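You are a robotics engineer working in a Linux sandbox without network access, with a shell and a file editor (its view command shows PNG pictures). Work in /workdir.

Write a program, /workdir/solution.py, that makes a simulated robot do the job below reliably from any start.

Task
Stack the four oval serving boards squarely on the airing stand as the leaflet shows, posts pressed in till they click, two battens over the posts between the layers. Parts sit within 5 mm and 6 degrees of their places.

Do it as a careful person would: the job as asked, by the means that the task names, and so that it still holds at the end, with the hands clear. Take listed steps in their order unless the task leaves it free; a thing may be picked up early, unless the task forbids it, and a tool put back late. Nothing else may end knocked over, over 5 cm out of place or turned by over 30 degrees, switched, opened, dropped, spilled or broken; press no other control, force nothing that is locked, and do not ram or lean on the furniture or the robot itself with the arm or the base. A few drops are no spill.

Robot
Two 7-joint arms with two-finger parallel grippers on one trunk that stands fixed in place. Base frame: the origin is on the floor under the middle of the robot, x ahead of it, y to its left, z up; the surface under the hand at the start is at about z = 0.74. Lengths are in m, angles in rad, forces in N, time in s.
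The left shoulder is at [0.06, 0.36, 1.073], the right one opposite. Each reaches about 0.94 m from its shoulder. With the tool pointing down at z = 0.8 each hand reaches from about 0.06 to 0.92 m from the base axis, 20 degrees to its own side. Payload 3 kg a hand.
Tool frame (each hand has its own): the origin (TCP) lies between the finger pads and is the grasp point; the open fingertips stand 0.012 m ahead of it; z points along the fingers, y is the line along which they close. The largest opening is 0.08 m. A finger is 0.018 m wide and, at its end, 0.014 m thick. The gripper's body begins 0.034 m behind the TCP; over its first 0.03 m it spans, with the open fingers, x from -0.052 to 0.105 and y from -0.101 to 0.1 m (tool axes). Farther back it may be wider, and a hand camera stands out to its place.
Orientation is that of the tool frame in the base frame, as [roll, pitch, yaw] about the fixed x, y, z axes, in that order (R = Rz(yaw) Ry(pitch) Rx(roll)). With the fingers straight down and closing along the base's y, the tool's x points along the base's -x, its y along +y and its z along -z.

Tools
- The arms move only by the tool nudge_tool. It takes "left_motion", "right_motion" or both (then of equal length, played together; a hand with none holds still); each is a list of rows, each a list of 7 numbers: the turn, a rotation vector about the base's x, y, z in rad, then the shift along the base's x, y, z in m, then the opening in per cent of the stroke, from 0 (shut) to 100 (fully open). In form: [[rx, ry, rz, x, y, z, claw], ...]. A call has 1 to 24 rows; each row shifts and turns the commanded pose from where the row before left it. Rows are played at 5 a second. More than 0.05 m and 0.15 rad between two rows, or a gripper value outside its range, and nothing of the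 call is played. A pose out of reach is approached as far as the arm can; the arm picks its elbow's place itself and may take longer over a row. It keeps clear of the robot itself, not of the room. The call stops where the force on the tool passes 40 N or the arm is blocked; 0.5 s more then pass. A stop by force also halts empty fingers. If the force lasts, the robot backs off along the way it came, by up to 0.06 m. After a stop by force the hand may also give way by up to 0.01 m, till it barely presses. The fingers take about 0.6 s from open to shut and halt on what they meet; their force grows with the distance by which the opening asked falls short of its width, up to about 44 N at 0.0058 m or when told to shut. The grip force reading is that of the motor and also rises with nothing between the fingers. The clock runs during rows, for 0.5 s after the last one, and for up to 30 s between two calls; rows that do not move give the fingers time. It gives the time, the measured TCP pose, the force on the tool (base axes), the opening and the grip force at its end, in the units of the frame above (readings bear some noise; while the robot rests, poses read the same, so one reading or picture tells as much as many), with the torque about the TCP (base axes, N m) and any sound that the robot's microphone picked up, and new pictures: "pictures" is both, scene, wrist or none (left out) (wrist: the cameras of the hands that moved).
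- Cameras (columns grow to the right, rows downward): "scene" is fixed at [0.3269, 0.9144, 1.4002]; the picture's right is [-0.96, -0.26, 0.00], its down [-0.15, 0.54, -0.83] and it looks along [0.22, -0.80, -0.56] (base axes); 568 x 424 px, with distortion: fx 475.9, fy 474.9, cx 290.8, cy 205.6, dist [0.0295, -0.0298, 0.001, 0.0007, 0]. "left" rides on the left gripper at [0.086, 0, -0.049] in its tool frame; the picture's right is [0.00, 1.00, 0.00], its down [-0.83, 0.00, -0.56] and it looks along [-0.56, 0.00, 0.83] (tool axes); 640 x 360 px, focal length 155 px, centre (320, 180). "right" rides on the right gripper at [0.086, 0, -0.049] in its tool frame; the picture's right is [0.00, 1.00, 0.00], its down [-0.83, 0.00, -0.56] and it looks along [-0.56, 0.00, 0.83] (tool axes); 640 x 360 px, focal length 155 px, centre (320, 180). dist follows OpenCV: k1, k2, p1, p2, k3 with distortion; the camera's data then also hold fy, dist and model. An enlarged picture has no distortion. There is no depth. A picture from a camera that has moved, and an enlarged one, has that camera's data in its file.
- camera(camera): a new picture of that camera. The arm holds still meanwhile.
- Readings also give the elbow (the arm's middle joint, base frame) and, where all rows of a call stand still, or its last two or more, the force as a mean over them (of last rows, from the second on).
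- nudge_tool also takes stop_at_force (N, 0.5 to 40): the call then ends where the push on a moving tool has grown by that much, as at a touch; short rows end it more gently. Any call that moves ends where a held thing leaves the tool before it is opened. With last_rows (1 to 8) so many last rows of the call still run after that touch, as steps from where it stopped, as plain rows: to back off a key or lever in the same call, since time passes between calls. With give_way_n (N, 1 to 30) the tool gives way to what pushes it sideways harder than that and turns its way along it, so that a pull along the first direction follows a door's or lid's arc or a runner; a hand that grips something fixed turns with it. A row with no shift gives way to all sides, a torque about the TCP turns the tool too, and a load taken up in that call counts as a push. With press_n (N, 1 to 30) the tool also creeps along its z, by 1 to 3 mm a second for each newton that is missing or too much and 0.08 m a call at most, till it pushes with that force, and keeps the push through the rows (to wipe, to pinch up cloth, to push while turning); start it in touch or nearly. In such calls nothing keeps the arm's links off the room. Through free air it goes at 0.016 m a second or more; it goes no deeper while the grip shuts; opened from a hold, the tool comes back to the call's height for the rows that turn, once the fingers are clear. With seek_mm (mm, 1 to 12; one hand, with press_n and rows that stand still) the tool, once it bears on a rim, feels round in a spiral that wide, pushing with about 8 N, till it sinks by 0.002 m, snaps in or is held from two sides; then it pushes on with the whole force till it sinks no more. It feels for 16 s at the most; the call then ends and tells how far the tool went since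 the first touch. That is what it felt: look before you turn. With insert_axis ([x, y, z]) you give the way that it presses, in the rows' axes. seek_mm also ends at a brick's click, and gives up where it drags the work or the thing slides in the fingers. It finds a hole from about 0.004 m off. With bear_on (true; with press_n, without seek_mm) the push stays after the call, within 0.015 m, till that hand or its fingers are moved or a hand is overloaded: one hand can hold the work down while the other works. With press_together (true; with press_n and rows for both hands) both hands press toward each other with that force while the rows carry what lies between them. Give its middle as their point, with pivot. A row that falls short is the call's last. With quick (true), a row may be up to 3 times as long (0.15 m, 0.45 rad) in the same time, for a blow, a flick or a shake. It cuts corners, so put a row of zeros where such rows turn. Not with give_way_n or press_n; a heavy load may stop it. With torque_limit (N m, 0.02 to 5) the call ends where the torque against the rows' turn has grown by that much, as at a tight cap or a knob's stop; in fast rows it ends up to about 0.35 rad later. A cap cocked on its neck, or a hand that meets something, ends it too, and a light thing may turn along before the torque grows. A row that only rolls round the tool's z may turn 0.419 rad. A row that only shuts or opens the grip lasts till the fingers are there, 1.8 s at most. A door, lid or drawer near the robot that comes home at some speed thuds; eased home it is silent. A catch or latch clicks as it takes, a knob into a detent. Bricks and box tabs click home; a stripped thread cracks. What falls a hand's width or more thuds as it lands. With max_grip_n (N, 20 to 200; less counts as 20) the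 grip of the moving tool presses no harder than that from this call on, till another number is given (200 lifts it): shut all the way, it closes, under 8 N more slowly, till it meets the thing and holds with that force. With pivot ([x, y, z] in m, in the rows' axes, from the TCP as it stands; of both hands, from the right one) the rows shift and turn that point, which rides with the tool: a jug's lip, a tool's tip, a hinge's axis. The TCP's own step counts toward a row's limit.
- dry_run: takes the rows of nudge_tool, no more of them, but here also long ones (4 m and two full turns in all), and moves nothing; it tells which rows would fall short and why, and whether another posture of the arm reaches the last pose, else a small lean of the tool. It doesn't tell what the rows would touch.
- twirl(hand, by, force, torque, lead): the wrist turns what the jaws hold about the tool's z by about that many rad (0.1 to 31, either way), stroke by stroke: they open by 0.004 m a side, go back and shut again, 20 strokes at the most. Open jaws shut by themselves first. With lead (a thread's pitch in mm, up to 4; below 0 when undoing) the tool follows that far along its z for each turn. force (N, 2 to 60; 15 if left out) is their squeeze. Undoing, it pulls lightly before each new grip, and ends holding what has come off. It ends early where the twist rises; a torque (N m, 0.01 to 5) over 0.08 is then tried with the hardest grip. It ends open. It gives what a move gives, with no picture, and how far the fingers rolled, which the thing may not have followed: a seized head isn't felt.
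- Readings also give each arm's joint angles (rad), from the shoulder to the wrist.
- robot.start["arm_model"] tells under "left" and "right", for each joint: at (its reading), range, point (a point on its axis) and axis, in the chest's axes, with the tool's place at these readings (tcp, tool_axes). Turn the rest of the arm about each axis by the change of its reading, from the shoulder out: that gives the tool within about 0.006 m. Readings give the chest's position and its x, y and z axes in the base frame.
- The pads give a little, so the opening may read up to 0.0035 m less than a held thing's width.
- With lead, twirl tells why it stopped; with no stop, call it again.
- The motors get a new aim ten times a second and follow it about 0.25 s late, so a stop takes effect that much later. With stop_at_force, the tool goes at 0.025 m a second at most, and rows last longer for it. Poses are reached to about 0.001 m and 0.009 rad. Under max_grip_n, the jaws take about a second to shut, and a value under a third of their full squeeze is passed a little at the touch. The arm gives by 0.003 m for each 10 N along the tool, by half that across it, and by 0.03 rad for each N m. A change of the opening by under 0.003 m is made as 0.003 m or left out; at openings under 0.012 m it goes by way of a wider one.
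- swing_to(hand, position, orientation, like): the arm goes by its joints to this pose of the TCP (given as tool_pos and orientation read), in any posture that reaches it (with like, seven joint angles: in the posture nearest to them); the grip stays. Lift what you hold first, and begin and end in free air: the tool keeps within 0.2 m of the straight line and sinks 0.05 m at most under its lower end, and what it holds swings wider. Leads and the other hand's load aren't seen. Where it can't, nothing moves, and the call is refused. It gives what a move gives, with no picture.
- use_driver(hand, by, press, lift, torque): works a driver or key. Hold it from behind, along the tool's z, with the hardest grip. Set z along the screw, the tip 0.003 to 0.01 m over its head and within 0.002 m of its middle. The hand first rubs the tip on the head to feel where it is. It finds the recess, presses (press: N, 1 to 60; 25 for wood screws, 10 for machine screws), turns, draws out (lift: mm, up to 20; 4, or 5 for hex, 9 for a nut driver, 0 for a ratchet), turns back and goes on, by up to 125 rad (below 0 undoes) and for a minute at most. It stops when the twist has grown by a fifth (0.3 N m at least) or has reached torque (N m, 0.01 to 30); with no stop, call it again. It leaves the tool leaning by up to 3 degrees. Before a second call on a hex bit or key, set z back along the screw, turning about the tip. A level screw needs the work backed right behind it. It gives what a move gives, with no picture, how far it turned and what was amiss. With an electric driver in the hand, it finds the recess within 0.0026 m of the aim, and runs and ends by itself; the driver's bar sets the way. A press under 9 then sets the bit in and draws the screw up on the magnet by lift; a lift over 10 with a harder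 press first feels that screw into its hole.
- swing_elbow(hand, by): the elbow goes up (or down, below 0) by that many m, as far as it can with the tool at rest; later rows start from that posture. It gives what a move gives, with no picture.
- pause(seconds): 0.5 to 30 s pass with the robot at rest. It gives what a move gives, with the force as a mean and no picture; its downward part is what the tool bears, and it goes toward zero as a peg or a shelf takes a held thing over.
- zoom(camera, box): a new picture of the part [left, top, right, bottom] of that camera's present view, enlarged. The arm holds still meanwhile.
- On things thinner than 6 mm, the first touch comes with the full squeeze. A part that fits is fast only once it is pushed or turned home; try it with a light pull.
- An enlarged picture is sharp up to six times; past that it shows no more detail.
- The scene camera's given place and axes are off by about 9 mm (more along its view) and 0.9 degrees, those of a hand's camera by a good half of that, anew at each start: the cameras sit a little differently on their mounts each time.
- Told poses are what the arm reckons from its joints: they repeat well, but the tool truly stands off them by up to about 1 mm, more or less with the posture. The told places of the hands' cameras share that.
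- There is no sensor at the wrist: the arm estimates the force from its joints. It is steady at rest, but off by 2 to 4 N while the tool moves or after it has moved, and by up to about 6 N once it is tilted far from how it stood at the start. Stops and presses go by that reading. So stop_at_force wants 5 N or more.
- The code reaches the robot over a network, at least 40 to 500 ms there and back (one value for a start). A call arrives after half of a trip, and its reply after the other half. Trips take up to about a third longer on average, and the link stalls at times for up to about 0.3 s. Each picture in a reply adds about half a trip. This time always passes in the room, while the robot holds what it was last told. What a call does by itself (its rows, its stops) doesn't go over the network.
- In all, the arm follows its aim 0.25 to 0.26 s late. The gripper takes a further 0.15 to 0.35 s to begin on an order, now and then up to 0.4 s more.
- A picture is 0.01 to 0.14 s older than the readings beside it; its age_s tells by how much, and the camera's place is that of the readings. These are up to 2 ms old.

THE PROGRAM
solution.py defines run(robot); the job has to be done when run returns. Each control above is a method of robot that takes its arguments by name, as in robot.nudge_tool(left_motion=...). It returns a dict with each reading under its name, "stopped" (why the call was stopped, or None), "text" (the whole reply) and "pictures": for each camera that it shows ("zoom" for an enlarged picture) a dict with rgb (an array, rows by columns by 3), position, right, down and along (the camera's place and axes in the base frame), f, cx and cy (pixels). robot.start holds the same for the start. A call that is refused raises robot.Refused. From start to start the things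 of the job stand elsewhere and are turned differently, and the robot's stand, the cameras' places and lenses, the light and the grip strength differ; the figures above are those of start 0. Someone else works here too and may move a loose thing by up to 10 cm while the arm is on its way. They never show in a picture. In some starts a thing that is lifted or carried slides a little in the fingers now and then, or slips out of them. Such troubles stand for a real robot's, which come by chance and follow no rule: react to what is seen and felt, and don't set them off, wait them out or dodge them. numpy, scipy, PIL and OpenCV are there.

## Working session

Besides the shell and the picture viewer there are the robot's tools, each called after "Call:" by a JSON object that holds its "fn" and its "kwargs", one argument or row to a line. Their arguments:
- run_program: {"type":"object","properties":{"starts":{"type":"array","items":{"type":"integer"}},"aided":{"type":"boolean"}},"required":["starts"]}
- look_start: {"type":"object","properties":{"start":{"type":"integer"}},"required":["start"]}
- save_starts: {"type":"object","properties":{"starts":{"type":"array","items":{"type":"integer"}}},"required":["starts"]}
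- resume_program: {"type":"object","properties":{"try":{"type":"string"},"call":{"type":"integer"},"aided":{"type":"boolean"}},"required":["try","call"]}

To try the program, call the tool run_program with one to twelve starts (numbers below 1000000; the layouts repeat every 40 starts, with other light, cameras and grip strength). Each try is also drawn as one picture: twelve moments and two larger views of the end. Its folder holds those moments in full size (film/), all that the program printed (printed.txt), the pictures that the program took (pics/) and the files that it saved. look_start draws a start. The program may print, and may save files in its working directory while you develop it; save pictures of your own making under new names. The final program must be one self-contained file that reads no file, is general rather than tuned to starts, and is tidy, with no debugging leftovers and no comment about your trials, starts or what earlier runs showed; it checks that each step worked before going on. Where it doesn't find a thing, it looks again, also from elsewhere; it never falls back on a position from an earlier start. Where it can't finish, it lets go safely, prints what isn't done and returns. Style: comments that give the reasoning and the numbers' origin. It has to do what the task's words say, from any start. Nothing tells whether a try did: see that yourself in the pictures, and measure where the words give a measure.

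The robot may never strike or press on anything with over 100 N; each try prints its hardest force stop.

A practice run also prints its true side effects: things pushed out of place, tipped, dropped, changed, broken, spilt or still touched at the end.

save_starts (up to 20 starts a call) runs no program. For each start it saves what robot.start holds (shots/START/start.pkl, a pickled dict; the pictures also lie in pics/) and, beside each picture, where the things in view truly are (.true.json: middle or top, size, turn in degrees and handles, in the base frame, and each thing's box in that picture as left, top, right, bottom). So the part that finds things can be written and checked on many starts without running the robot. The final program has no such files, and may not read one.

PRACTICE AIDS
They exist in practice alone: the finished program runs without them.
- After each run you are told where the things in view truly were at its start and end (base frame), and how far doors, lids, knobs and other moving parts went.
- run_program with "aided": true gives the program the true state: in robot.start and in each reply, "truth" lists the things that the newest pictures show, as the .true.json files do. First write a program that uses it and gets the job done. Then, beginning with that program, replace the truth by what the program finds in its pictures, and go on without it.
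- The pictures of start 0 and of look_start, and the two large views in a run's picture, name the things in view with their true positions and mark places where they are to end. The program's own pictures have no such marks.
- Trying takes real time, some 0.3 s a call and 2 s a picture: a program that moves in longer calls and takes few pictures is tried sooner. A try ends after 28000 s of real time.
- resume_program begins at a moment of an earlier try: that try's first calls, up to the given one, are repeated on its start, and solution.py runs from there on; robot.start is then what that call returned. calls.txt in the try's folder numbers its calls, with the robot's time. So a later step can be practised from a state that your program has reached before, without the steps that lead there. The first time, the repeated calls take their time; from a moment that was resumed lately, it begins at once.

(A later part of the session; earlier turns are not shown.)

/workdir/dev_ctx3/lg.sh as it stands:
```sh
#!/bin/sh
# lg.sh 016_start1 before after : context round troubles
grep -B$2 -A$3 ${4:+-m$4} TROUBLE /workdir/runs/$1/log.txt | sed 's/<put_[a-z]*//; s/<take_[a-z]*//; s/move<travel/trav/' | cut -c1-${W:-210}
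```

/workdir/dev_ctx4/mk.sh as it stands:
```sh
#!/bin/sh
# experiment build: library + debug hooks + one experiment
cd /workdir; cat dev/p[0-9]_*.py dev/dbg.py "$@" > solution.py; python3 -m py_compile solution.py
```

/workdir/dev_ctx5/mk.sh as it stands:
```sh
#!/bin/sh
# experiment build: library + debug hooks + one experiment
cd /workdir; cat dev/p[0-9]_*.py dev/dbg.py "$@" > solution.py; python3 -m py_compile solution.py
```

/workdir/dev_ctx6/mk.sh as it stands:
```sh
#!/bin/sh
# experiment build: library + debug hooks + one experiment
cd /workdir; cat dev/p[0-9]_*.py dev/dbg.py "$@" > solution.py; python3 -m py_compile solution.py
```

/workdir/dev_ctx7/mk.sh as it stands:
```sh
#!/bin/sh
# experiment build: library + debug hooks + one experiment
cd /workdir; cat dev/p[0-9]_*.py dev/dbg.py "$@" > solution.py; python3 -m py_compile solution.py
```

```bash
cd /workdir && sed -n 331,700p dev/p7_job.py
```

```text
        # at the robot in the rack; a turn of the forearm brings it up.
        tilted = (self.stack.pose @ turn("z", -LAY_YAW * self.board_end()) @ shift(aside, 0.06, level(self.stack.boards))
                  @ turn("x", -LAY_TILT) @ shift(0, -0.06, BOARD[2] / 2) @ turn("z", 180))
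        over = at_height(tilted @ inv(self.held), TURNING[2])
        if not self.upright:
            arm.rise(HIGH)
            arm.move(shift(*(TURNING - arm.aim[:3, 3])) @ arm.aim, step=0.03)
            before, posture = (arm.aim, arm.joints), [0.6, -0.1, 0, 2.2, -1.7, 0.9, 0.6 if self.board_end() > 0 else -2.4]
            # The arm may find no swing to a pose with its wrist nearly straight; it then turns the rest by rows.
            if not any(arm.swing(swivel(over, by), posture) for by in (0, 30, 45, -30)):
                raise Trouble("the arm finds no way to turn a board flat")
            self.upright = arm.aim, *before
        arm.move(over)
        self.see_board()
        goal = tilted @ inv(self.held)
        arm.move(at_height(goal, 1.02), step=0.02)
        if arm.feel(shift(z=-0.005) @ goal, step=0.004) > 0.012:
            raise BadGrip("a board does not go down between the posts")
        # The board sinks with the lower finger as the jaws open slowly, and slides off it as the hand draws back.
        arm.run([arm.aim] * 6, 0.01, gaps=[0.02, 0.03, 0.04, 0.05, 0.065, STROKE])
        self.carrier = self.upright = None
        self.stack.boards += 1
        back = -arm.aim[:3, 2] * [1, 1, 0] / np.cos(np.radians(LAY_TILT))
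        arm.feel(shift(*0.04 * back) @ arm.aim, force=10, step=0.004)
        out = shift(*0.03 * back + 0.015 * UP) @ arm.aim
        arm.move(out, step=0.01)
        arm.move(at_height(out, 1.02))
        arm.rise(1.12)
        arm.park()

    def see_top_board(self):
        """The top board's place, and how it lies off that."""
        arm, eye = self.use(self.left)
        eye.go_over(self.stack.middle(), 0.27)
        view = eye.look(around(self.stack.middle(), 0.19))
        self.stack.refit(eye, view, top_board=False)
        place = self.stack.pose @ board_place(self.stack.boards - 1)
        pose, share = fit_shape([view], BOARD_SHAPE, place, [0.01, 0.01, 0.001, 0.005, 0.005, 0.05],
                                [0.03, 0.02, 0.01, 0.005, 0.002], parts_above(self.stack.placed_shape(), place[2, 3] + 0.01))
        if share < 0.5:
            raise Trouble("a board does not lie flat between the posts")
        return place, inv(place) @ pose

    def square_board(self):
        """Push the top board by its rim till it is well within 5 mm and 6 degrees. What a push leaves
        over is the difference between the arm's and the camera's idea of a place; the next allows for it."""
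        bias, pushed = np.zeros(3), None
        for pushes in range(9):
            place, off = self.see_top_board()
            miss, yaw = norm(off[:2, 3]), abs(direction(off[:, 0]))
            if miss < (0.002 if pushes < 4 else 0.003) and yaw < (3 if pushes < 4 else 4):
                return

            def excess(spot):
                return (apply(off, spot[0]) - spot[0]) @ spot[1]

            if pushed is not None:
                bias += np.clip(excess(pushed), -0.003, 0.003) * pushed[1]
            spots = [(np.array([*np.multiply(point, signs), 0.008]), np.array([*np.multiply(out, signs), 0]))
                     for point, out in (SHOULDERS if yaw > 3 else FLANKS) for signs in product((1, -1), repeat=2)]
            for point, out in sorted(spots, key=excess, reverse=True):
                distance = excess((point, out))
                if distance > 0.0012 and self.push(apply(place, point - bias), -place[:3, :3] @ out, distance + norm(bias)):
                    pushed = None if yaw > 3 else (point, out)
                    break
            else:
                break
        if miss > 0.0045 or yaw > 5:
            raise Trouble("a board cannot be set square")

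    def push(self, point, inward, distance):
        """Push the top board's rim in to a point with the outside of a finger; tells whether there was room."""
        options = []
        for (by, gap), lean in product(((0, 0), (180, 0), (90, 0), (-90, 0), (90, STROKE), (-90, STROKE)), (0, -20, 20)):
            T = hand_down(point, direction(inward) + by, lean)
            tips = apply(T, box((-0.009, 0.009), (-gap / 2 - 0.014, gap / 2 + 0.014), (0, 0.012)))
            options.append((shift(*-inward * ((tips - point) @ inward).max()) @ T, gap))
        back = shift(*-(distance + 0.006) * inward)
        choices = self.roomy(options, self.stack.post_obstacles(), also=back)
        if not choices:
            return False
        arm, goal, gap = self.ready(choices)
        arm.travel(shift(z=0.035) @ back @ goal, gap=gap)
        if arm.feel(back @ goal, step=0.003) < 0.003:
            arm.feel(goal, force=12)
            arm.move(back @ goal, step=0.01)
        arm.rise(CRUISE)
        return True

    # Battens

    def look_for_battens(self):
        """Those that lie flat, the nearest first. They are sought where one has been laid out, then to the stand's right."""
        eye = self.use(self.right)[1]
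        places = [0, self.stack.pose[1, 3]] + np.array([[0.62, -0.27], [0.5, -0.35], [0.7, -0.35], [0.5, -0.15], [0.42, 0.05]])
        for x, y in [spot[:2, 3] for spot in self.laid_out[-1:]] + list(places):
            eye.go_over([x, y, TABLE], 0.4)
            view = eye.look(around([x, y, TABLE], 0.27))
            eye.learn_grey(view)
            battens = find_battens(view)
            if battens and not (self.laid_out and battens[0][0, 3] > TABLE_EDGE + 0.13):
                foot = leaflet_behind(view, battens[-1])
                self.leaflet += [foot] if foot else []
                return battens
            self.laid_out = []
        raise Trouble("no batten was found")

    def look_again(self, arm, batten):
        view = self.eyes[arm].look()
        pose, share = max((fit_batten(view, batten, placed(turn("x", roll), BATTEN_SHAPE)) for roll in (0, 90)),
                          key=lambda fit: fit[1])
        if share < 0.4 or apart(pose, batten) > 0.004:
            raise Trouble("a batten is no longer where it was")
        return pose

    def rake(self, batten):
        """The gripper's body reaches 0.1 m over a batten's side, so one that lies along the leaflet's
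        foot is drawn away from it with the fingertips. Tells whether that was the case."""
        along = abs(batten[1, 0]) > 0.9 and batten[2, 3] < TABLE + BATTEN[2]
        if not (along and self.leaflet and np.median(self.leaflet) - batten[0, 3] < 0.085):
            return False
        away = flat(*batten[:2, 3], wrap(direction(batten[:2, 1]), 180))
        options = [(away @ hand_down([0.0255, 0, 0.0215], 0, lean), 0.04) for lean in (12, 20, 28)]
        arm, behind, gap = self.ready(self.roomy(options, self.stack.obstacles()))
        arm.travel(shift(z=0.06) @ behind, gap=gap)
        behind = shift(*(self.look_again(arm, batten) - batten)[:3, 3]) @ behind
        arm.move(shift(z=0.03) @ behind)
        if arm.feel(behind, step=0.003) < 0.006:
            arm.feel(shift(*-0.058 * away[:3, 0]) @ arm.aim, force=10, step=0.005)
        arm.rise(CRUISE)
        return True

    def room_at(self, batten, local, others):
        """The room round a hand at a batten, and the gap that gives most. Other things, up to 0.18 m
        tall, may stand 3 cm beyond the battens' right ends, which lie 0.3 m or more to the right of the stand."""
        x, y, _ = min(apply(batten, [[-0.104, 0, 0], [0.104, 0, 0]]), key=lambda end: end[1])
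        beyond = flat(x, min(y, self.stack.pose[1, 3] - 0.3) - 0.08, 0), 0.1, 0.05, TABLE + 0.18
        obstacles = self.stack.obstacles() + batten_obstacles(others) + self.rack + [beyond]
        obstacles += leaflet_obstacles(np.median(self.leaflet)) if self.leaflet else []
        return max((min(clearance(apply(batten @ local, hand_points(gap)), obstacles), (gap - BATTEN[1]) / 2), gap)
                   for gap in (0.03, 0.034, 0.04))

    def batten_plans(self, batten, others, goal, offsets=(BATTEN_GRIP,)):
        """Ways to carry a batten to a goal, as (arm, hand in the batten's frame, gap, turn at the goal). Best
        are those with room, then those that lean the camera up, since they go lowest on the posts."""
        plans = []
        for offset, end, lean in product(offsets, (0, 180), (-20, 0, 15)):
            local = turn("z", end) @ hand_down([-offset, 0, 0.009], 0, lean)
            room, gap = self.room_at(batten, local, others)
            for arm, flip in product(self.arms, (0, 180)):
                here, there = batten @ local, goal @ turn("z", flip) @ local
                if room > 0.001 and arm.can_take(here, shift(z=0.1) @ here, there, at_height(there, CRUISE)):
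                    plans.append((-min(room, 0.005) + abs(lean + 20) * 2e-5, (arm, local, gap, flip)))
        return [plan for _, plan in sorted(plans, key=lambda rated: rated[0])]

    def take_batten(self):
        for _ in range(3):
            if not (self.troubled and self.tidy_a_batten()):
                break
        place = self.stack.pose @ batten_place(self.stack.battens)
        for _ in range(3):
            batten, *others = self.look_for_battens()
            plans = self.batten_plans(batten, others, place)
            if plans or not (self.rake(batten) or self.lay_out_batten(batten, others)):
                break
        if not plans:
            raise Trouble("a batten cannot be taken")
        arm, local, gap, self.flip = plans[0]
        self.lift_batten(arm, batten, local, gap)
        if self.width != BATTEN[1]:
            raise BadGrip("a batten lies on its side")
        self.see_batten()

    def tidy_a_batten(self):
        """A batten may have slipped out and lie on its side, on the stack or on another. The way from the battens
        to the stack is searched till all that are left are seen to lie flat on the table. Tells whether one was moved."""
        arm, eye = self.use(self.right)
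        eye.go_over(self.stack.middle(), 0.27)
        self.stack.refit(eye, eye.look(around(self.stack.middle(), 0.19)))
        lying, (stand_x, stand_y) = [], self.stack.pose[:2, 3]
        for x, y in ((0.68, -0.25), (0.5, -0.25), (stand_x, -0.02), (0.45, -0.05)):
            target = np.array([x, stand_y + y, TABLE + 0.06])
            arm, eye = self.use(self.right)
            views = eye.look_round(target, arm.bearing(target) + np.array([-90, -10, 70, 150]), 5)
            lying = flat_battens(views, lying)
            if len(lying) + self.stack.battens >= 2 * LAYERS - 2:
                break
            known = self.stack.placed_shape() + [part for pose in lying for part in placed(pose, BATTEN_SHAPE)]
            # Pale wood further right than the battens ever lie belongs to other things.
            fallen = [pose for pose in find_any_battens(views, target, known) if pose[1, 3] > stand_y - 0.4]
            fallen.sort(key=lambda pose: -pose[2, 3])
            for k, batten in enumerate(fallen):
                if self.lay_out_batten(batten, lying + fallen[:k] + fallen[k + 1:]) or self.rake(batten):
                    self.square_board()
                    return True
        return False

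    def lay_out_batten(self, batten, others):
        """Lay a batten flat along the table's edge, where both arms reach it and there is room round it.
        Tells whether that was done."""
        place = self.stack.pose @ batten_place(self.stack.battens)
        obstacles = self.stack.obstacles() + batten_obstacles(others + self.laid_out)
        for y, x in product((0, -0.1, 0.1, -0.23, 0.23), (0.08, 0.06)):
            spot = flat(TABLE_EDGE + x, y, 90, TABLE + BATTEN[2] / 2)
            # A batten on its side tips at 38 degrees. Held by its upper 10 mm, it can be rolled
            # by 32 about its near edge before the gripper's body meets the table.
            edge = apply(spot, [0, BATTEN[2] / 2, -BATTEN[2] / 2])
            roll = shift(*edge) @ turn("y", -32) @ shift(*-edge)
            tipping = self.roomy([(spot @ hand_down([0, 0, 0.018], by), 0.036) for by in (0, 180)], obstacles, roll)
            if tipping and clearance(batten_points(spot), obstacles) > 0.015 and self.batten_plans(spot, others, place):
                for arm, local, gap, flip in self.batten_plans(batten, others, spot, (0, 0.03, -0.03, 0.06, -0.06)):
                    if self.room_at(spot @ turn("z", flip), local, others)[0] > 0.005:
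                        self.lift_batten(arm, batten, local, gap)
                        self.laid_out.append(spot)
                        self.put_down(spot @ turn("z", flip))
                        if self.width == BATTEN[2]:
                            self.tip_over(spot, roll, *self.ready(tipping))
                        return True
        return False

    def tip_over(self, batten, roll, arm, grip, gap):
        """Roll a batten that lies on its side, loosen the jaws and let the upper finger push it over."""
        arm.travel(shift(z=0.06) @ grip, gap=gap)
        self.close_on(arm, grip, batten, [BATTEN[2]])
        arm.move(shift(z=0.01) @ grip, shift(z=0.01) @ roll @ grip, step=0.02)
        arm.feel(roll @ grip)
        self.let_go(0.028)
        arm.feel(shift(x=-0.025) @ arm.aim, step=0.003)
        arm.rise(CRUISE)

    def see_batten(self):
        view = self.eyes[self.carrier].look()
        _, turned = self.see_held([view], BATTEN_SHAPE, [0.003, 0.0005, 0.003, 0.003, 0.08, 0.004],
                                  [0.015, 0.01, 0.005, 0.0025, 0.0015])
        if turned > 8:
            raise BadGrip("a batten has slid in the fingers")
        return view

    def lift_batten(self, arm, batten, local, gap):
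        """The jaws' opening tells whether it lies flat or on its side."""
        self.use(arm)
        arm.travel(shift(z=0.06) @ batten @ local, gap=gap)
        batten = self.look_again(arm, batten)
        self.close_on(arm, batten @ local, batten, BATTEN[:0:-1])
        # Its end may lie under the boards' overhang; it is then drawn out lengthwise first.
        slide = next((x for x in sorted(np.arange(-0.06, 0.061, 0.01), key=abs)
                      if clearance(batten_points(batten @ shift(x=x)), self.stack.board_obstacles()) > 0.004), 0)
        self.source = batten @ shift(x=slide)
        out = shift(*slide * batten[:3, 0] + 0.006 * UP) @ arm.aim
        arm.move(shift(z=0.006) @ arm.aim, out, shift(z=0.06) @ out, step=0.01)

    def put_batten(self):
        arm, eye = self.use(self.carrier)

        def at(underside):
            place = self.stack.pose @ batten_place(self.stack.battens) @ turn("z", self.flip)
            return at_height(place, underside + BATTEN[2] / 2) @ inv(self.held)

        # Halfway between the rail and the stand's middle the camera sees both the batten and the stack.
        inward = self.stack.middle() - at(POST_TOP)[:3, 3]
        arm.travel(arm.within_reach(shift(*0.5 * inward[:2]) @ at(POST_TOP + 0.06)))
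        view = self.see_batten()
        self.stack.refit(eye, view, placed(arm.pose @ self.held, BATTEN_SHAPE))
        arm.move(at(POST_TOP + 0.03), at(POST_TOP + 0.008), step=0.02)
        arm.trim(self.held[:3, 3], (at(POST_TOP + 0.006) @ self.held)[:3, 3])
        if arm.feel(shift(z=-0.028) @ arm.aim) > 0.008:
            raise Trouble("a batten does not go over its posts")
        # Down to the board, or as far as the hand clears the posts' tops; it slides the rest.
        rest = TABLE + level(self.stack.battens // 2) + BOARD[2]
        obstacles = self.stack.post_obstacles() + self.rack
        low = next((z for z in np.arange(rest + 0.001, POST_TOP - 0.022, 0.002)
                    if clearance(apply(at(z), hand_points(0.04)), obstacles) > 0.004), POST_TOP - 0.022)
        arm.feel(at_height(arm.aim, at(low)[2, 3]), force=15, step=0.005)
        self.let_go(0.04)
        self.stack.battens += 1
        arm.move(at_height(arm.aim, CRUISE), step=0.03)

    def seat_batten(self):
        """A batten may stick as it slides down. The fingertips press on its middle and feel its height."""
        place = self.stack.pose @ batten_place(self.stack.battens - 1) @ shift(z=BATTEN[2] / 2 + 0.012)
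        options = [(place @ hand_down([0, 0, 0], by, lean), 0) for lean in (0, 15) for by in (45, -45, 135, -135)]
        arm, touch, gap = self.ready(self.roomy(options, self.stack.post_obstacles()))
        arm.travel(at_height(touch, CRUISE), gap=gap)
        arm.move(at_height(touch, min(touch[2, 3] + 0.06, POST_TOP + 0.02)))
        arm.feel(shift(z=-0.008) @ touch, force=10, step=0.003)
        high = arm.pose[2, 3] - touch[2, 3]
        arm.rise(CRUISE)
        if abs(high) > 0.003:
            raise Trouble("a batten does not lie on its board")

    # The whole

    def steps(self):
        """The leaflet's order."""
        numbers = count(1)
        yield "finding the stand", self.find_stand
        for k in range(len(CORNERS)):
            yield f"post {k + 1}", partial(self.add, next(numbers), self.take_post, self.put_post)
        yield "finding the battens", self.calibrate_right_camera
        for layer in range(LAYERS):
            yield f"board {layer + 1}", partial(self.add, next(numbers), self.take_board, self.put_board)
            yield f"squaring board {layer + 1}", self.square_board
            for k in range(2 * layer, min(2 * layer + 2, 2 * LAYERS - 2)):
                yield f"batten {k + 1}", partial(self.add, next(numbers), self.take_batten, self.put_batten)
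                yield f"seating batten {k + 1}", self.seat_batten

    def add(self, number, take, put):
        """Add the part of this number to the stack, going on from wherever an earlier attempt broke off."""
        if self.stack.posts + self.stack.boards + self.stack.battens < number:
            if self.carrier is None:
                take()
                self.held_well = True
            put()

    def recover(self):
        """Back to a state that a step can start from: the hands up, and a part either held well or not at all."""
        if self.carrier:
            self.carrier.grip(0)
            if self.carrier.opening < 0.003:
                self.carrier = self.upright = None
            elif not (self.held_well and self.carrier.holds(self.width)):
                self.put_down(self.source)
        for arm in self.arms:
            if arm.pose[2, 3] < CRUISE - 0.005:
                arm.feel(at_height(arm.pose, CRUISE), force=15, step=0.01)
            if arm is not self.carrier:
                arm.park()

    def attempt(self, name, step):
        """Tells whether the step was done."""
        self.troubled = False
        for _ in range(TRIES):
            try:
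                if self.troubled:
                    self.recover()
                step()
                return True
            except Trouble as trouble:
                print(f"{name}: {trouble}")
                self.troubled, self.expected = True, []
                self.held_well &= not isinstance(trouble, BadGrip)
        return False


def run(robot):
    job = Job(robot)
    steps = job.steps()
    for name, step in steps:
        if not job.attempt(name, step):
            print("Not done:", ", ".join([name] + [later for later, _ in steps]))
            break
    job.held_well = False
    job.attempt("clearing the hands", job.recover)
```

```bash
cd /workdir && cat dev/e25.py dev/dbg.py dev/lg.sh dev/e23.py; ls runs | tail -20
```

```text
# drops battens on purpose, then lets the real steps recover
def run(robot):
    job=Job(robot)
    rng=np.random.default_rng(int(abs(job.left.readings['right_tool_pos'][0])*1e4)+SEED)
    todo=set(rng.choice(6,3,replace=False).tolist())
    put=job.put_batten
    def put_batten():
        if job.stack.battens in todo:
            todo.remove(job.stack.battens)
            arm=job.carrier; mode=rng.random(); held=arm.aim@job.held
            if mode<.35:
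                arm.run([arm.within_reach(shift(z=.03)@held@turn('x',rng.uniform(35,50)*rng.choice([-1,1]))@inv(job.held))],.04)
            elif mode<.5:
                arm.rise(CRUISE)
                arm.run([(arm.aim@job.held)@turn('x',rng.uniform(-30,30))@turn('y',rng.uniform(-15,15))@inv(job.held)],.04)
            else:
                place=job.stack.pose@batten_place(job.stack.battens)@turn('z',job.flip)
                goal=at_height(place,POST_TOP+.07)@inv(job.held)
                goal=arm.within_reach(shift(*.5*(job.stack.middle()-goal[:3,3])[:2])@goal)
                way=arm.route(goal,CRUISE)+[goal]
                rows=arm.rows(way,.045); n=len(arm.rows(way[:1],.045))
                cut=rng.integers(n+1,len(rows)+1)
                for i in range(0,cut,24): arm.play(rows[i:min(cut,i+24)])
                arm.aim=arm.pose
            log('DROP',mode); arm.grip(.05); arm.grip(.05)
            log('TRUTH',[(t['centre'],t['yaw'],t['tilt']) for t in robot.camera(camera='scene')['truth'] if 'batten' in t['name']])
            raise Trouble('dropped on purpose')
        put()
    job.put_batten=put_batten
    for name,step in job.steps():
        if not job.attempt(name,step): print('FAILED',name); break
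    job.held_well=False
    job.attempt("clearing the hands", job.recover)
    _pk.dump(_fits, open('fits.pkl', 'wb'))
SEED=0


import pickle as _pk, sys as _sys, time as _time, traceback as _tb
from PIL import Image as _Im
np.set_printoptions(precision=4, suppress=True, linewidth=200)
_log = open('log.txt', 'a')
_n = [0]
def log(*a, **k):
    print(*a, file=_log, flush=True, **k)
def _who(k=2):
    f = _sys._getframe(k); names = []
    while f and len(names) < 3 and f.f_code.co_name not in ('step', 'attempt'):
        if f.f_code.co_name not in ('run', '<lambda>', '_logged'): names.append(f.f_code.co_name)
        f = f.f_back
    return '<'.join(names)
def _truth(r):
    return [(t['name'], t['centre'], t['yaw'], t['tilt']) for t in r.get('truth', [])]
_play = Arm.play
def _logged(self, rows, **o):
    r = _play(self, rows, **o)
    known = ('left_', 'right_', 'chest', 'time_s', 'left joints allow', 'right joints allow')
    extra = [l for l in r['text'].split('\n') if not l.startswith(known)]
    extra = [l.replace("the force on the tool changed by as much as was asked; the commanded pose now lies on the row's line, as far along as the tool got", 'touch') for l in extra]
    s = self.side
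    log(f"{r['time_s']:.1f}", s[0], len(rows), _who(), *o.values(), 'p', r[s + '_tool_pos'], 'F', r[s + '_ft_force'], 'op', r[s + '_opening'],
        'q', np.round(r[s + '_joint angles'], 1).tolist(), extra or '')
    return r
Arm.play = _logged
_swing = Arm.swing
def _swung(self, goal, posture):
    try:
        return _swing(self, goal, posture)
    finally:
        r = self.readings; s = self.side
        log(f"{r['time_s']:.1f}", s[0], 'SWING', _who(), 'p', r[s + '_tool_pos'], 'miss %.1f' % (apart(self.pose, goal) * 1000), 'op', r[s + '_opening'], 'q', np.round(r[s + '_joint angles'], 1).tolist(),
            [l for l in r['text'].split('\n') if not l.startswith(('left_', 'right_', 'chest', 'time_s', 'left joints allow', 'right joints allow'))] or '')
Arm.swing = _swung
_look = Eye.look
def _looked(self, points=None):
    v = _look(self, points); _n[0] += 1; v.number = _n[0]
    _pk.dump(dict(v.__dict__, rgb=None, side=self.arm.side), open(f'v{_n[0]:03d}.pkl', 'wb'))
    _Im.fromarray(v.rgb).save(f'v{_n[0]:03d}.png')
    log('   LOOK', _n[0], self.arm.side, _who(), 'zoom %.1f' % (v.f / self.f))
    return v
Eye.look = _looked
_fit = fit_shape
_fits = []
def fit_shape(views, shape, guess, spread, reaches, in_front=()):
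    pose, share = _fit(views, shape, guess, spread, reaches, in_front)
    d = inv(guess) @ pose
    _fits.append(dict(views=[v.number for v in views], shape=shape, guess=guess, spread=spread, reaches=reaches, in_front=in_front, pose=pose, share=share))
    log('   FIT', len(_fits) - 1, [v.number for v in views], _who(), 'share %.2f' % share, 'd', np.round(d[:3, 3] * 1000, 1), np.round(Rotation.from_matrix(d[:3, :3]).as_rotvec(degrees=True), 1),
        'at', pose[:3, 3], '%.1f' % direction(pose[:, 0]))
    return pose, share
_attempt = Job.attempt
def _attempted(self, name, step):
    log('STEP', name)
    return _attempt(self, name, step)
Job.attempt = _attempted
_init = Trouble.__init__
def _tinit(self, *a):
    log('TROUBLE', *a, _who()); Exception.__init__(self, *a)
Trouble.__init__ = _tinit
_fm = fit_mount
def fit_mount(s, *a):
    m = _fm(s, *a); log('   MOUNT', m[0] * 1000, m[1], [len(h) for _, h in s]); return m
_run = run
def run(robot):
    try:
        _run(robot)
    finally:
        _pk.dump(_fits, open('fits.pkl', 'wb'))
#!/bin/sh
# lg.sh 016_start1 before after [max] [pattern]: context round troubles
grep -B$2 -A$3 ${4:+-m$4} "TROUBLE.*$5" /workdir/runs/$1/log.txt | sed 's/<put_[a-z]*//; s/<take_[a-z]*//; s/move<travel/trav/; s/<add//' | if [ -z "$Q" ]; then sed 's/ q \[[^]]*\]//'; else cat; fi | cut -c1-${W:-200}
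# drops posts on purpose, then lets the real steps recover; posts only
def run(robot):
    job=Job(robot)
    arm=job.left
    rng=np.random.default_rng(int(abs(arm.readings['right_tool_pos'][0])*1e4)+SEED)
    drops=[1]
    put=job.put_post
    def put_post():
        if drops[0] and job.stack.posts>=first:
            drops[0]-=1
            arm.move(arm.within_reach(at_height(arm.aim,rng.uniform(1.0,1.09))))
            if rng.random()<.6:
                arm.rise(HIGH); hole=apply(job.stack.pose,SOCKETS[job.stack.posts])
                arm.move(shift(*(hole-arm.aim[:3,3])[:2]*rng.uniform(.1,.8))@arm.aim)
            else: arm.move(arm.within_reach(shift(*rng.uniform(-.004,.004,2))@arm.aim))
            log('DROP'); job.let_go(.03); raise Trouble('dropped on purpose')
        put()
    first=rng.integers(0,4)
    job.put_post=put_post
    for name,step in job.steps():
        if name.startswith('finding the bat'): break
        if not job.attempt(name,step): print('FAILED',name); break
    job.attempt("clearing the hands", lambda: job.recover(put_back=True))
    _pk.dump(_fits, open('fits.pkl', 'wb'))
SEED=0
026_start31
026_start32
026_start34
026_start36
026_start37
026_start38
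026_start39
026_start4
027_start0
027_start12
027_start18
027_start24
027_start28
027_start3
027_start33
027_start9
028_start10
028_start2
028_start21
028_start33
```

```bash
cd /workdir && sh dev/mk.sh dev/e25.py
```

```text
(no output)
```

Call:
{"fn": "run_program", "kwargs": {
  "starts": [2,10,33,35],
  "aided": true
}}

```text
start 2: the program ran to its end; ended at 1654 s after 827 calls; force stops 0; side effects: none; picture: runs/029_start2/film.png
truly, at the start (base frame, m): airing stand middle [0.589, 0.163, 0.761], turned -106.0 degrees; oval serving board middle [0.661, 0.466, 0.832], turned -70.0 degrees; spacer batten middle [0.453, -0.148, 0.75], turned 154.0 degrees; spacer batten middle [0.564, -0.126, 0.75], turned -177.0 degrees; oval serving board middle [0.716, 0.487, 0.832], turned -70.0 degrees; spacer batten middle [0.624, -0.11, 0.75], turned -178.0 degrees; spacer batten middle [0.68, -0.136, 0.75], turned -177.0 degrees; oval serving board middle [0.77, 0.507, 0.832], turned -70.0 degrees; spacer batten middle [0.731, -0.154, 0.75], turned 180.0 degrees; spacer batten middle [0.782, -0.163, 0.75], turned 179.0 degrees; oval serving board middle [0.825, 0.527, 0.832], turned -70.0 degrees; corner post middle [0.779, 0.229, 0.826], turned 91.0 degrees; corner post middle [0.78, 0.179, 0.826], turned 91.0 degrees; corner post middle [0.781, 0.129, 0.826], turned 91.0 degrees; corner post middle [0.781, 0.079, 0.826], turned 91.0 degrees; glass tube middle [0.595, -0.355, 0.818], turned 90.0 degrees
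truly, at the end (base frame, m): airing stand middle [0.587, 0.176, 0.761], turned -104.0 degrees; oval serving board middle [0.588, 0.176, 0.791], turned 75.0 degrees; spacer batten middle [0.609, 0.257, 0.81], turned 75.0 degrees; spacer batten middle [0.567, 0.094, 0.81], turned 76.0 degrees; oval serving board middle [0.587, 0.176, 0.829], turned 75.0 degrees; spacer batten middle [0.608, 0.258, 0.848], turned 76.0 degrees; spacer batten middle [0.567, 0.094, 0.848], turned 75.0 degrees; oval serving board middle [0.587, 0.176, 0.867], turned 76.0 degrees; spacer batten middle [0.609, 0.259, 0.886], turned -104.0 degrees; spacer batten middle [0.567, 0.094, 0.886], turned 76.0 degrees; oval serving board middle [0.588, 0.178, 0.905], turned 75.0 degrees; corner post middle [0.524, 0.28, 0.847], turned 95.0 degrees; corner post middle [0.482, 0.115, 0.847], turned 75.0 degrees; corner post middle [0.692, 0.237, 0.847], turned 94.0 degrees; corner post middle [0.65, 0.072, 0.847], turned 81.0 degrees; tube rail middle [0.529, -0.62, 0.747], turned -89.0 degrees
batten 1: dropped on purpose
batten 2: dropped on purpose
batten 2: the hand met something on the way down
batten 2: the hand met something on the way down
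batten 2: the hand met something on the way down
batten 2: the hand met something on the way down
batten 2: the right arm was stopped on its way
batten 4: dropped on purpose

start 10: the program ran to its end; ended at 1084 s after 542 calls; force stops 0; side effects: bs batten1 was dropped, not set down; bs batten0 was dropped, not set down; bs batten4 was dropped, not set down; picture: runs/029_start10/film.png
truly, at the start (base frame, m): airing stand middle [0.58, 0.065, 0.761], turned -115.0 degrees; oval serving board middle [0.689, 0.431, 0.832], turned -110.0 degrees; spacer batten middle [0.436, -0.222, 0.75], turned -154.0 degrees; spacer batten middle [0.57, -0.213, 0.75], turned 177.0 degrees; oval serving board middle [0.743, 0.411, 0.832], turned -110.0 degrees; spacer batten middle [0.63, -0.206, 0.75], turned -175.0 degrees; spacer batten middle [0.695, -0.259, 0.75], turned -179.0 degrees; oval serving board middle [0.798, 0.39, 0.832], turned -110.0 degrees; spacer batten middle [0.748, -0.253, 0.75], turned -179.0 degrees; spacer batten middle [0.796, -0.22, 0.75], turned -180.0 degrees; oval serving board middle [0.852, 0.37, 0.832], turned -110.0 degrees; corner post middle [0.781, 0.161, 0.826], turned 87.0 degrees; corner post middle [0.779, 0.111, 0.826], turned 87.0 degrees; corner post middle [0.777, 0.061, 0.826], turned 87.0 degrees; corner post middle [0.775, 0.011, 0.826], turned 87.0 degrees; tea leaf basket middle [0.439, 0.755, 0.781], turned 90.0 degrees
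truly, at the end (base frame, m): airing stand middle [0.58, 0.066, 0.761], turned -114.0 degrees; oval serving board middle [0.579, 0.065, 0.791], turned 65.0 degrees; spacer batten middle [0.545, -0.011, 0.81], turned -114.0 degrees; oval serving board middle [0.579, 0.065, 0.829], turned 65.0 degrees; spacer batten middle [0.615, 0.143, 0.848], turned 65.0 degrees; spacer batten middle [0.545, -0.012, 0.848], turned 66.0 degrees; oval serving board middle [0.581, 0.064, 0.867], turned 64.0 degrees; spacer batten middle [0.614, 0.143, 0.886], turned 66.0 degrees; spacer batten middle [0.545, -0.013, 0.886], turned 66.0 degrees; oval serving board middle [0.579, 0.064, 0.905], turned 65.0 degrees; corner post middle [0.536, 0.179, 0.847], turned 85.0 degrees; corner post middle [0.466, 0.024, 0.847], turned 65.0 degrees; corner post middle [0.694, 0.108, 0.847], turned 95.0 degrees; corner post middle [0.624, -0.047, 0.847], turned 81.0 degrees; glass tube middle [0.595, -0.455, 0.818], turned 90.0 degrees; brass knob middle [0.514, -0.485, 0.752], turned 90.0 degrees
batten 1: dropped on purpose
batten 2: dropped on purpose
batten 5: dropped on purpose

start 33: the program ran to its end; ended at 1261 s after 652 calls; force stops 0; side effects: none; picture: runs/029_start33/film.png
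truly, at the start (base frame, m): airing stand middle [0.659, 0.2, 0.761], turned -100.0 degrees; oval serving board middle [0.592, 0.552, 0.832], turned -79.0 degrees; spacer batten middle [0.52, -0.097, 0.75], turned -178.0 degrees; spacer batten middle [0.577, -0.068, 0.75], turned 179.0 degrees; oval serving board middle [0.649, 0.563, 0.832], turned -79.0 degrees; spacer batten middle [0.639, -0.071, 0.75], turned 174.0 degrees; spacer batten middle [0.726, -0.058, 0.75], turned 172.0 degrees; oval serving board middle [0.705, 0.575, 0.832], turned -79.0 degrees; spacer batten middle [0.791, -0.065, 0.75], turned 179.0 degrees; spacer batten middle [0.846, -0.07, 0.75], turned -180.0 degrees; oval serving board middle [0.762, 0.586, 0.832], turned -79.0 degrees; corner post middle [0.831, 0.254, 0.826], turned 90.0 degrees; corner post middle [0.832, 0.204, 0.826], turned 90.0 degrees; corner post middle [0.832, 0.154, 0.826], turned 90.0 degrees; corner post middle [0.832, 0.104, 0.826], turned 90.0 degrees; glass tube middle [0.645, -0.305, 0.818], turned 90.0 degrees
truly, at the end (base frame, m): airing stand middle [0.658, 0.2, 0.761], turned -99.0 degrees; oval serving board middle [0.657, 0.2, 0.791], turned 79.0 degrees; spacer batten middle [0.673, 0.283, 0.81], turned -99.0 degrees; spacer batten middle [0.645, 0.117, 0.81], turned 81.0 degrees; oval serving board middle [0.657, 0.199, 0.829], turned 80.0 degrees; spacer batten middle [0.671, 0.284, 0.848], turned 80.0 degrees; spacer batten middle [0.645, 0.116, 0.848], turned 80.0 degrees; oval serving board middle [0.657, 0.2, 0.867], turned 79.0 degrees; spacer batten middle [0.671, 0.283, 0.886], turned 80.0 degrees; spacer batten middle [0.644, 0.116, 0.886], turned -100.0 degrees; oval serving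 board middle [0.658, 0.2, 0.905], turned 80.0 degrees; corner post middle [0.587, 0.298, 0.847], turned 98.0 degrees; corner post middle [0.559, 0.131, 0.847], turned 81.0 degrees; corner post middle [0.757, 0.27, 0.847], turned 97.0 degrees; corner post middle [0.73, 0.102, 0.847], turned 84.0 degrees; tube rail middle [0.579, -0.57, 0.747], turned -89.0 degrees
batten 1: the hand met something on the way down
batten 2: dropped on purpose
batten 5: dropped on purpose
batten 6: dropped on purpose

start 35: the program ran to its end; ended at 1473 s after 723 calls; force stops 0; side effects: none; picture: runs/029_start35/film.png
truly, at the start (base frame, m): airing stand middle [0.625, 0.23, 0.761], turned -82.0 degrees; oval serving board middle [0.572, 0.58, 0.832], turned -80.0 degrees; spacer batten middle [0.449, -0.056, 0.75], turned 154.0 degrees; spacer batten middle [0.601, -0.039, 0.75], turned 173.0 degrees; oval serving board middle [0.629, 0.591, 0.832], turned -80.0 degrees; spacer batten middle [0.677, -0.079, 0.75], turned 174.0 degrees; spacer batten middle [0.738, -0.061, 0.75], turned 177.0 degrees; oval serving board middle [0.686, 0.601, 0.832], turned -80.0 degrees; spacer batten middle [0.799, -0.053, 0.75], turned 178.0 degrees; spacer batten middle [0.846, -0.07, 0.75], turned -180.0 degrees; oval serving board middle [0.743, 0.611, 0.832], turned -80.0 degrees; corner post middle [0.793, 0.283, 0.826], turned 92.0 degrees; corner post middle [0.794, 0.233, 0.826], turned 92.0 degrees; corner post middle [0.795, 0.183, 0.826], turned 92.0 degrees; corner post middle [0.797, 0.133, 0.826], turned 92.0 degrees; glass tube middle [0.645, -0.305, 0.818], turned 90.0 degrees
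truly, at the end (base frame, m): airing stand middle [0.625, 0.23, 0.761], turned -82.0 degrees; oval serving board middle [0.623, 0.23, 0.791], turned 97.0 degrees; spacer batten middle [0.612, 0.315, 0.81], turned -82.0 degrees; spacer batten middle [0.638, 0.147, 0.81], turned -82.0 degrees; oval serving board middle [0.626, 0.23, 0.829], turned 97.0 degrees; spacer batten middle [0.612, 0.315, 0.848], turned 98.0 degrees; spacer batten middle [0.637, 0.147, 0.848], turned -81.0 degrees; oval serving board middle [0.626, 0.231, 0.867], turned 97.0 degrees; spacer batten middle [0.613, 0.315, 0.886], turned -82.0 degrees; spacer batten middle [0.637, 0.146, 0.886], turned 98.0 degrees; oval serving board middle [0.626, 0.229, 0.905], turned 97.0 degrees; corner post middle [0.527, 0.302, 0.847], turned 85.0 degrees; corner post middle [0.552, 0.134, 0.847], turned 80.0 degrees; corner post middle [0.698, 0.327, 0.847], turned 102.0 degrees; corner post middle [0.723, 0.159, 0.847], turned 88.0 degrees; tube rail middle [0.579, -0.57, 0.747], turned -89.0 degrees
batten 1: dropped on purpose
batten 3: dropped on purpose
batten 6: dropped on purpose
```

```bash
cd /workdir && W=220 sh dev/lg.sh 029_start2 7 2 8 | tail -70; grep -n "TRUTH" runs/029_start2/log.txt | cut -c1-400
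```

```text
TRUTH [([0.614, 0.244, 0.81], 74.0, 180), ([0.729, 0.004, 0.765], 80.0, 81), ([0.624, -0.11, 0.75], -178.0, 0), ([0.68, -0.136, 0.75], -177.0, 0), ([0.731, -0.154, 0.75], 180.0, 0), ([0.782, -0.163, 0.75], 179.0, 0)]
TROUBLE dropped on purpose put_batten
563.7 r 2 grip<recover p [0.562, -0.0213, 0.9985] F [2.4, -2.1, -0.4] op 0.0 
564.8 r 3 park<recover p [0.5625, -0.0219, 1.0909] F [0.7, -1.6, -2.3] op 0.0 
--
611.7 l 5 trav<lift_batten p [0.7591, 0.0172, 0.8318] F [-2.5, -2.1, -1.6] op 0.0396 
   LOOK 79 left look_again<lift_batten<lay_out_batten zoom 1.0
   FIT 346 [79] fit_batten<<genexpr><look_again share 0.48 d [0.  0.6 0. ] [0.  0.  0.1] at [0.7301 0.0041 0.7648] -158.1
   FIT 347 [79] fit_batten<<genexpr><look_again share 0.65 d [ 0.1 -1.8  0. ] [ 0.   0.  -0.2] at [0.7292 0.0063 0.7649] -158.3
614.4 l 9 feel<feel_down<close_on 7 p [0.7586, 0.019, 0.806] F [-3.6, -2.4, -0.2] op 0.0396 
617.4 l 12 feel<feel_down<close_on 7 p [0.763, 0.016, 0.7874] F [-2.5, -1.6, 0.3] op 0.0396 ['the left forearm leant on something, up to 45 N', 'hardest press of base, trunk or arm so far: 45 N', 'stops so far: 1', 'stop
619.1 l 6 feel<feel_down<close_on 7 p [0.7649, 0.0142, 0.7883] F [-3.9, -2.3, -0.4] op 0.0396 ['the left forearm leant on something, up to 46 N', 'hardest press of base, trunk or arm so far: 46 N', 'stops so far: 2', 'st
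TROUBLE the hand met something on the way down feel_down<close_on<lift_batten
628.4 l 21 feel<recover 15 p [0.7647, 0.0142, 0.9878] F [-4.3, -2.4, 1.2] op 0.0396 ['the left forearm leant on something, up to 8 N', 'hardest press of base, trunk or arm so far: 46 N', 'stops so far: 2']
629.5 l 3 park<recover p [0.7654, 0.0147, 1.0878] F [-2.5, -0.5, 0.9] op 0.0396 ['hardest press of base, trunk or arm so far: 46 N', 'stops so far: 2']
--
676.7 l 5 trav<lift_batten p [0.7601, 0.0165, 0.8311] F [-2.5, -3.0, 1.8] op 0.0396 ['hardest press of base, trunk or arm so far: 46 N', 'stops so far: 2']
   LOOK 85 left look_again<lift_batten<lay_out_batten zoom 1.0
   FIT 462 [85] fit_batten<<genexpr><look_again share 0.49 d [-0.3  0.9 -0. ] [0. 0. 0.] at [0.7303 0.004  0.7645] -158.1
   FIT 463 [85] fit_batten<<genexpr><look_again share 0.70 d [-0.2 -1.3  0. ] [0. 0. 0.] at [0.7293 0.006  0.7645] -158.1
679.3 l 9 feel<feel_down<close_on 7 p [0.7591, 0.0172, 0.8061] F [-4.2, -0.9, -1.5] op 0.0396 ['hardest press of base, trunk or arm so far: 46 N', 'stops so far: 2']
682.3 l 12 feel<feel_down<close_on 7 p [0.7641, 0.0143, 0.7873] F [-3.7, -2.2, -0.4] op 0.0396 ['the left forearm leant on something, up to 46 N', 'hardest press of base, trunk or arm so far: 46 N', 'stops so far: 3', 's
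684.2 l 7 feel<feel_down<close_on 7 p [0.7661, 0.0126, 0.7891] F [-3.8, -1.8, 0.0] op 0.0396 ['the left forearm leant on something, up to 46 N', 'hardest press of base, trunk or arm so far: 46 N', 'stops so far: 4', 'sto
TROUBLE the hand met something on the way down feel_down<close_on<lift_batten
692.7 l 21 feel<recover 15 p [0.7658, 0.0138, 0.9896] F [-4.1, -2.8, -0.1] op 0.0396 ['the left forearm leant on something, up to 8 N', 'hardest press of base, trunk or arm so far: 46 N', 'stops so far: 4']
694.0 l 3 park<recover p [0.7652, 0.013, 1.0897] F [-3.8, -1.7, 1.2] op 0.0396 ['hardest press of base, trunk or arm so far: 46 N', 'stops so far: 4']
--
740.7 l 5 trav<lift_batten p [0.7589, 0.0161, 0.832] F [-4.2, -2.0, 0.2] op 0.0396 ['hardest press of base, trunk or arm so far: 46 N', 'stops so far: 4']
   LOOK 91 left look_again<lift_batten<lay_out_batten zoom 1.0
   FIT 578 [91] fit_batten<<genexpr><look_again share 0.49 d [-0.3  0.7  0. ] [0.  0.  0.1] at [0.7302 0.004  0.7648] -158.1
   FIT 579 [91] fit_batten<<genexpr><look_again share 0.70 d [-0.2 -1.8  0. ] [ 0.   0.  -0.1] at [0.7292 0.0062 0.7648] -158.2
743.3 l 9 feel<feel_down<close_on 7 p [0.7583, 0.0185, 0.8058] F [-3.5, -3.4, 1.8] op 0.0396 ['hardest press of base, trunk or arm so far: 46 N', 'stops so far: 4']
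746.3 l 12 feel<feel_down<close_on 7 p [0.7631, 0.0157, 0.7872] F [-3.6, -2.6, 0.3] op 0.0396 ['the left forearm leant on something, up to 46 N', 'hardest press of base, trunk or arm so far: 46 N', 'stops so far: 5', 'st
748.0 l 6 feel<feel_down<close_on 7 p [0.7653, 0.0133, 0.7892] F [-2.6, -0.7, -0.7] op 0.0396 ['the left forearm leant on something, up to 45 N', 'hardest press of base, trunk or arm so far: 46 N', 'stops so far: 6', 'st
TROUBLE the hand met something on the way down feel_down<close_on<lift_batten
756.5 l 21 feel<recover 15 p [0.7646, 0.0138, 0.9887] F [-4.7, -1.4, -0.6] op 0.0396 ['the left forearm leant on something, up to 7 N', 'hardest press of base, trunk or arm so far: 46 N', 'stops so far: 6']
757.7 l 3 park<recover p [0.7646, 0.0143, 1.0893] F [-2.3, -2.2, 0.1] op 0.0396 ['hardest press of base, trunk or arm so far: 46 N', 'stops so far: 6']
--
804.7 l 5 trav<lift_batten p [0.7641, 0.0192, 0.8311] F [-4.7, -2.9, 0.7] op 0.0396 ['hardest press of base, trunk or arm so far: 46 N', 'stops so far: 6']
   LOOK 97 left look_again<lift_batten<lay_out_batten zoom 1.0
   FIT 693 [97] fit_batten<<genexpr><look_again share 0.41 d [0.1 0.6 0. ] [ 0.  -0.   0.2] at [ 0.7073 -0.0051  0.7677] -158.0
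   FIT 694 [97] fit_batten<<genexpr><look_again share 0.57 d [-1.6 -1.9  0. ] [-0.  -0.  -0.3] at [ 0.708  -0.0022  0.7675] -158.5
807.3 l 9 feel<feel_down<close_on 7 p [0.765, 0.0205, 0.8057] F [-4.1, -1.5, -0.4] op 0.0396 ['hardest press of base, trunk or arm so far: 46 N', 'stops so far: 6']
810.1 l 12 feel<feel_down<close_on 7 p [0.7693, 0.0177, 0.79] F [-3.7, -2.0, -0.3] op 0.0396 ['the left forearm leant on something, up to 46 N', 'hardest press of base, trunk or arm so far: 46 N', 'stops so far: 7', 'sto
811.8 l 7 feel<feel_down<close_on 7 p [0.7726, 0.016, 0.7907] F [-3.8, -1.2, -0.3] op 0.0396 ['the left forearm leant on something, up to 44 N', 'hardest press of base, trunk or arm so far: 46 N', 'stops so far: 8', 'sto
TROUBLE the hand met something on the way down feel_down<close_on<lift_batten
820.4 l 20 feel<recover 15 p [0.7717, 0.0163, 0.9896] F [-4.0, -1.9, 0.4] op 0.0396 ['the left forearm leant on something, up to 6 N', 'hardest press of base, trunk or arm so far: 46 N', 'stops so far: 8']
821.5 l 3 park<recover p [0.7721, 0.017, 1.0895] F [-2.2, -2.8, -0.7] op 0.0396 ['hardest press of base, trunk or arm so far: 46 N', 'stops so far: 8']
--
977.2 r 9 feel<feel_down<close_on 7 p [0.3568, -0.0669, 0.7964] F [1.0, -2.5, 0.1] op 0.0396 ['hardest press of base, trunk or arm so far: 46 N', 'stops so far: 8']
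980.1 r 12 feel<feel_down<close_on 7 p [0.3566, -0.0672, 0.7614] F [2.8, -2.1, 2.1] op 0.0396 ['hardest press of base, trunk or arm so far: 46 N', 'stops so far: 8']
981.3 r 2 grip<close_on<lift_batten p [0.3566, -0.0672, 0.7614] F [3.0, -1.8, 2.2] op 0.0256 ['hardest press of base, trunk or arm so far: 46 N', 'stops so far: 8']
983.5 r 8 move<lift_batten p [0.3562, -0.0666, 0.8275] F [1.6, -4.5, -0.3] op 0.0256 ['hardest press of base, trunk or arm so far: 46 N', 'stops so far: 8']
   LOOK 112 right see_batten zoom 1.0
   FIT 839 [112] see_held<see_batten share 1.00 d [ 0.   1.4 -1.1] [ 0.   0.5 -0.3] at [ 0.3548 -0.0666  0.8264] 89.4
985.7 r 21 trav p [0.3983, -0.0266, 0.9969] F [1.1, -1.4, 0.6] op 0.0 ['heard: thud', 'hardest press of base, trunk or arm so far: 46 N', 'stops so far: 8', 'stopped in row 8 (right hand): the held thing left the tool; t
TROUBLE the right arm was stopped on its way trav
986.6 r 2 grip<recover p [0.3985, -0.0265, 0.9968] F [1.0, -1.4, 0.7] op 0.0 ['hardest press of base, trunk or arm so far: 46 N', 'stops so far: 8']
987.8 r 3 park<recover p [0.3981, -0.0267, 1.0909] F [0.6, -1.6, -1.0] op 0.0 ['hardest press of base, trunk or arm so far: 46 N', 'stops so far: 8']
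--
   LOOK 139 left see_batten zoom 1.0
   FIT 899 [139] see_held<see_batten share 0.90 d [-0.5  1.1 -0.8] [0.  0.4 0.1] at [ 0.6762 -0.0905  0.8245] 93.1
1276.8 l 6 put_batten p [0.6159, -0.044, 0.8529] F [0.5, -5.1, -5.8] op 0.0256 ['hardest press of base, trunk or arm so far: 46 N', 'stops so far: 8']
DROP 0.21021994806772315
1279.4 l 2 grip p [0.6139, -0.0448, 0.853] F [-1.9, 0.7, -0.9] op 0.0497 ['hardest press of base, trunk or arm so far: 46 N', 'stops so far: 8']
1280.4 l 2 grip p [0.6139, -0.0447, 0.853] F [-1.7, 0.9, -1.0] op 0.0497 ['hardest press of base, trunk or arm so far: 46 N', 'stops so far: 8']
TRUTH [([0.609, 0.256, 0.81], 75.0, 180), ([0.565, 0.093, 0.81], 75.0, 0), ([0.608, 0.257, 0.848], 75.0, 0), ([0.601, -0.089, 0.75], -169.0, 0), ([0.731, -0.154, 0.75], 180.0, 0), ([0.782, -0.163, 0.75], 179.0, 0)]
TROUBLE dropped on purpose put_batten
1282.2 l 2 grip<recover p [0.6138, -0.0448, 0.8529] F [-1.7, 1.1, -0.7] op 0.0 ['hardest press of base, trunk or arm so far: 46 N', 'stops so far: 8']
1290.6 l 14 feel<recover 15 p [0.61, -0.0433, 0.9908] F [-1.9, 1.7, -0.8] op 0.0 ['hardest press of base, trunk or arm so far: 46 N', 'stops so far: 8']
306:TRUTH [([0.445, -0.074, 0.753], -40.0, 90), ([0.564, -0.126, 0.75], -177.0, 0), ([0.624, -0.11, 0.75], -178.0, 0), ([0.68, -0.136, 0.75], -177.0, 0), ([0.731, -0.154, 0.75], 180.0, 0), ([0.782, -0.163, 0.75], 179.0, 0)]
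579:TRUTH [([0.614, 0.244, 0.81], 74.0, 180), ([0.729, 0.004, 0.765], 80.0, 81), ([0.624, -0.11, 0.75], -178.0, 0), ([0.68, -0.136, 0.75], -177.0, 0), ([0.731, -0.154, 0.75], 180.0, 0), ([0.782, -0.163, 0.75], 179.0, 0)]
1567:TRUTH [([0.609, 0.256, 0.81], 75.0, 180), ([0.565, 0.093, 0.81], 75.0, 0), ([0.608, 0.257, 0.848], 75.0, 0), ([0.601, -0.089, 0.75], -169.0, 0), ([0.731, -0.154, 0.75], 180.0, 0), ([0.782, -0.163, 0.75], 179.0, 0)]
```

```bash
cd /workdir && W=220 sh dev/lg.sh 029_start33 8 2 1
```

```text
302.3 r SWING park<use<lift_batten p [0.3795, -0.5401, 1.1202] miss 0.5 op 0.08 
306.9 l 20 trav<lift_batten p [0.5177, -0.0516, 0.8189] F [-1.6, 0.3, 0.4] op 0.04 
   LOOK 48 left look_again<lift_batten zoom 1.0
   FIT 60 [48] fit_batten<<genexpr><look_again share 1.00 d [1.9 1.1 0. ] [ 0.  0. -0.] at [ 0.5181 -0.0934  0.75  ] 91.7
   FIT 61 [48] fit_batten<<genexpr><look_again share 0.53 d [ 1.9 -1.8  0. ] [ 0.  0. -0.] at [ 0.521  -0.0933  0.75  ] 91.7
309.5 l 9 feel<feel_down<close_on 7 p [0.517, -0.0496, 0.7935] F [0.1, 0.3, 0.8] op 0.04 
311.9 l 12 feel<feel_down<close_on 7 p [0.517, -0.0493, 0.7745] F [-1.1, -0.1, 1.0] op 0.04 ['stopped in row 9 (left hand): touch']
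313.0 l 6 feel<feel_down<close_on 7 p [0.5171, -0.0495, 0.7745] F [-0.7, 0.4, 0.9] op 0.04 ['stopped in row 3 (left hand): touch']
TROUBLE the hand met something on the way down feel_down<close_on<lift_batten
322.1 l 22 feel<recover 15 p [0.5171, -0.0488, 0.9894] F [-1.1, -0.4, 0.2] op 0.04 
323.3 l 3 park<recover p [0.5169, -0.0489, 1.0898] F [0.4, 1.0, 0.0] op 0.04 
```

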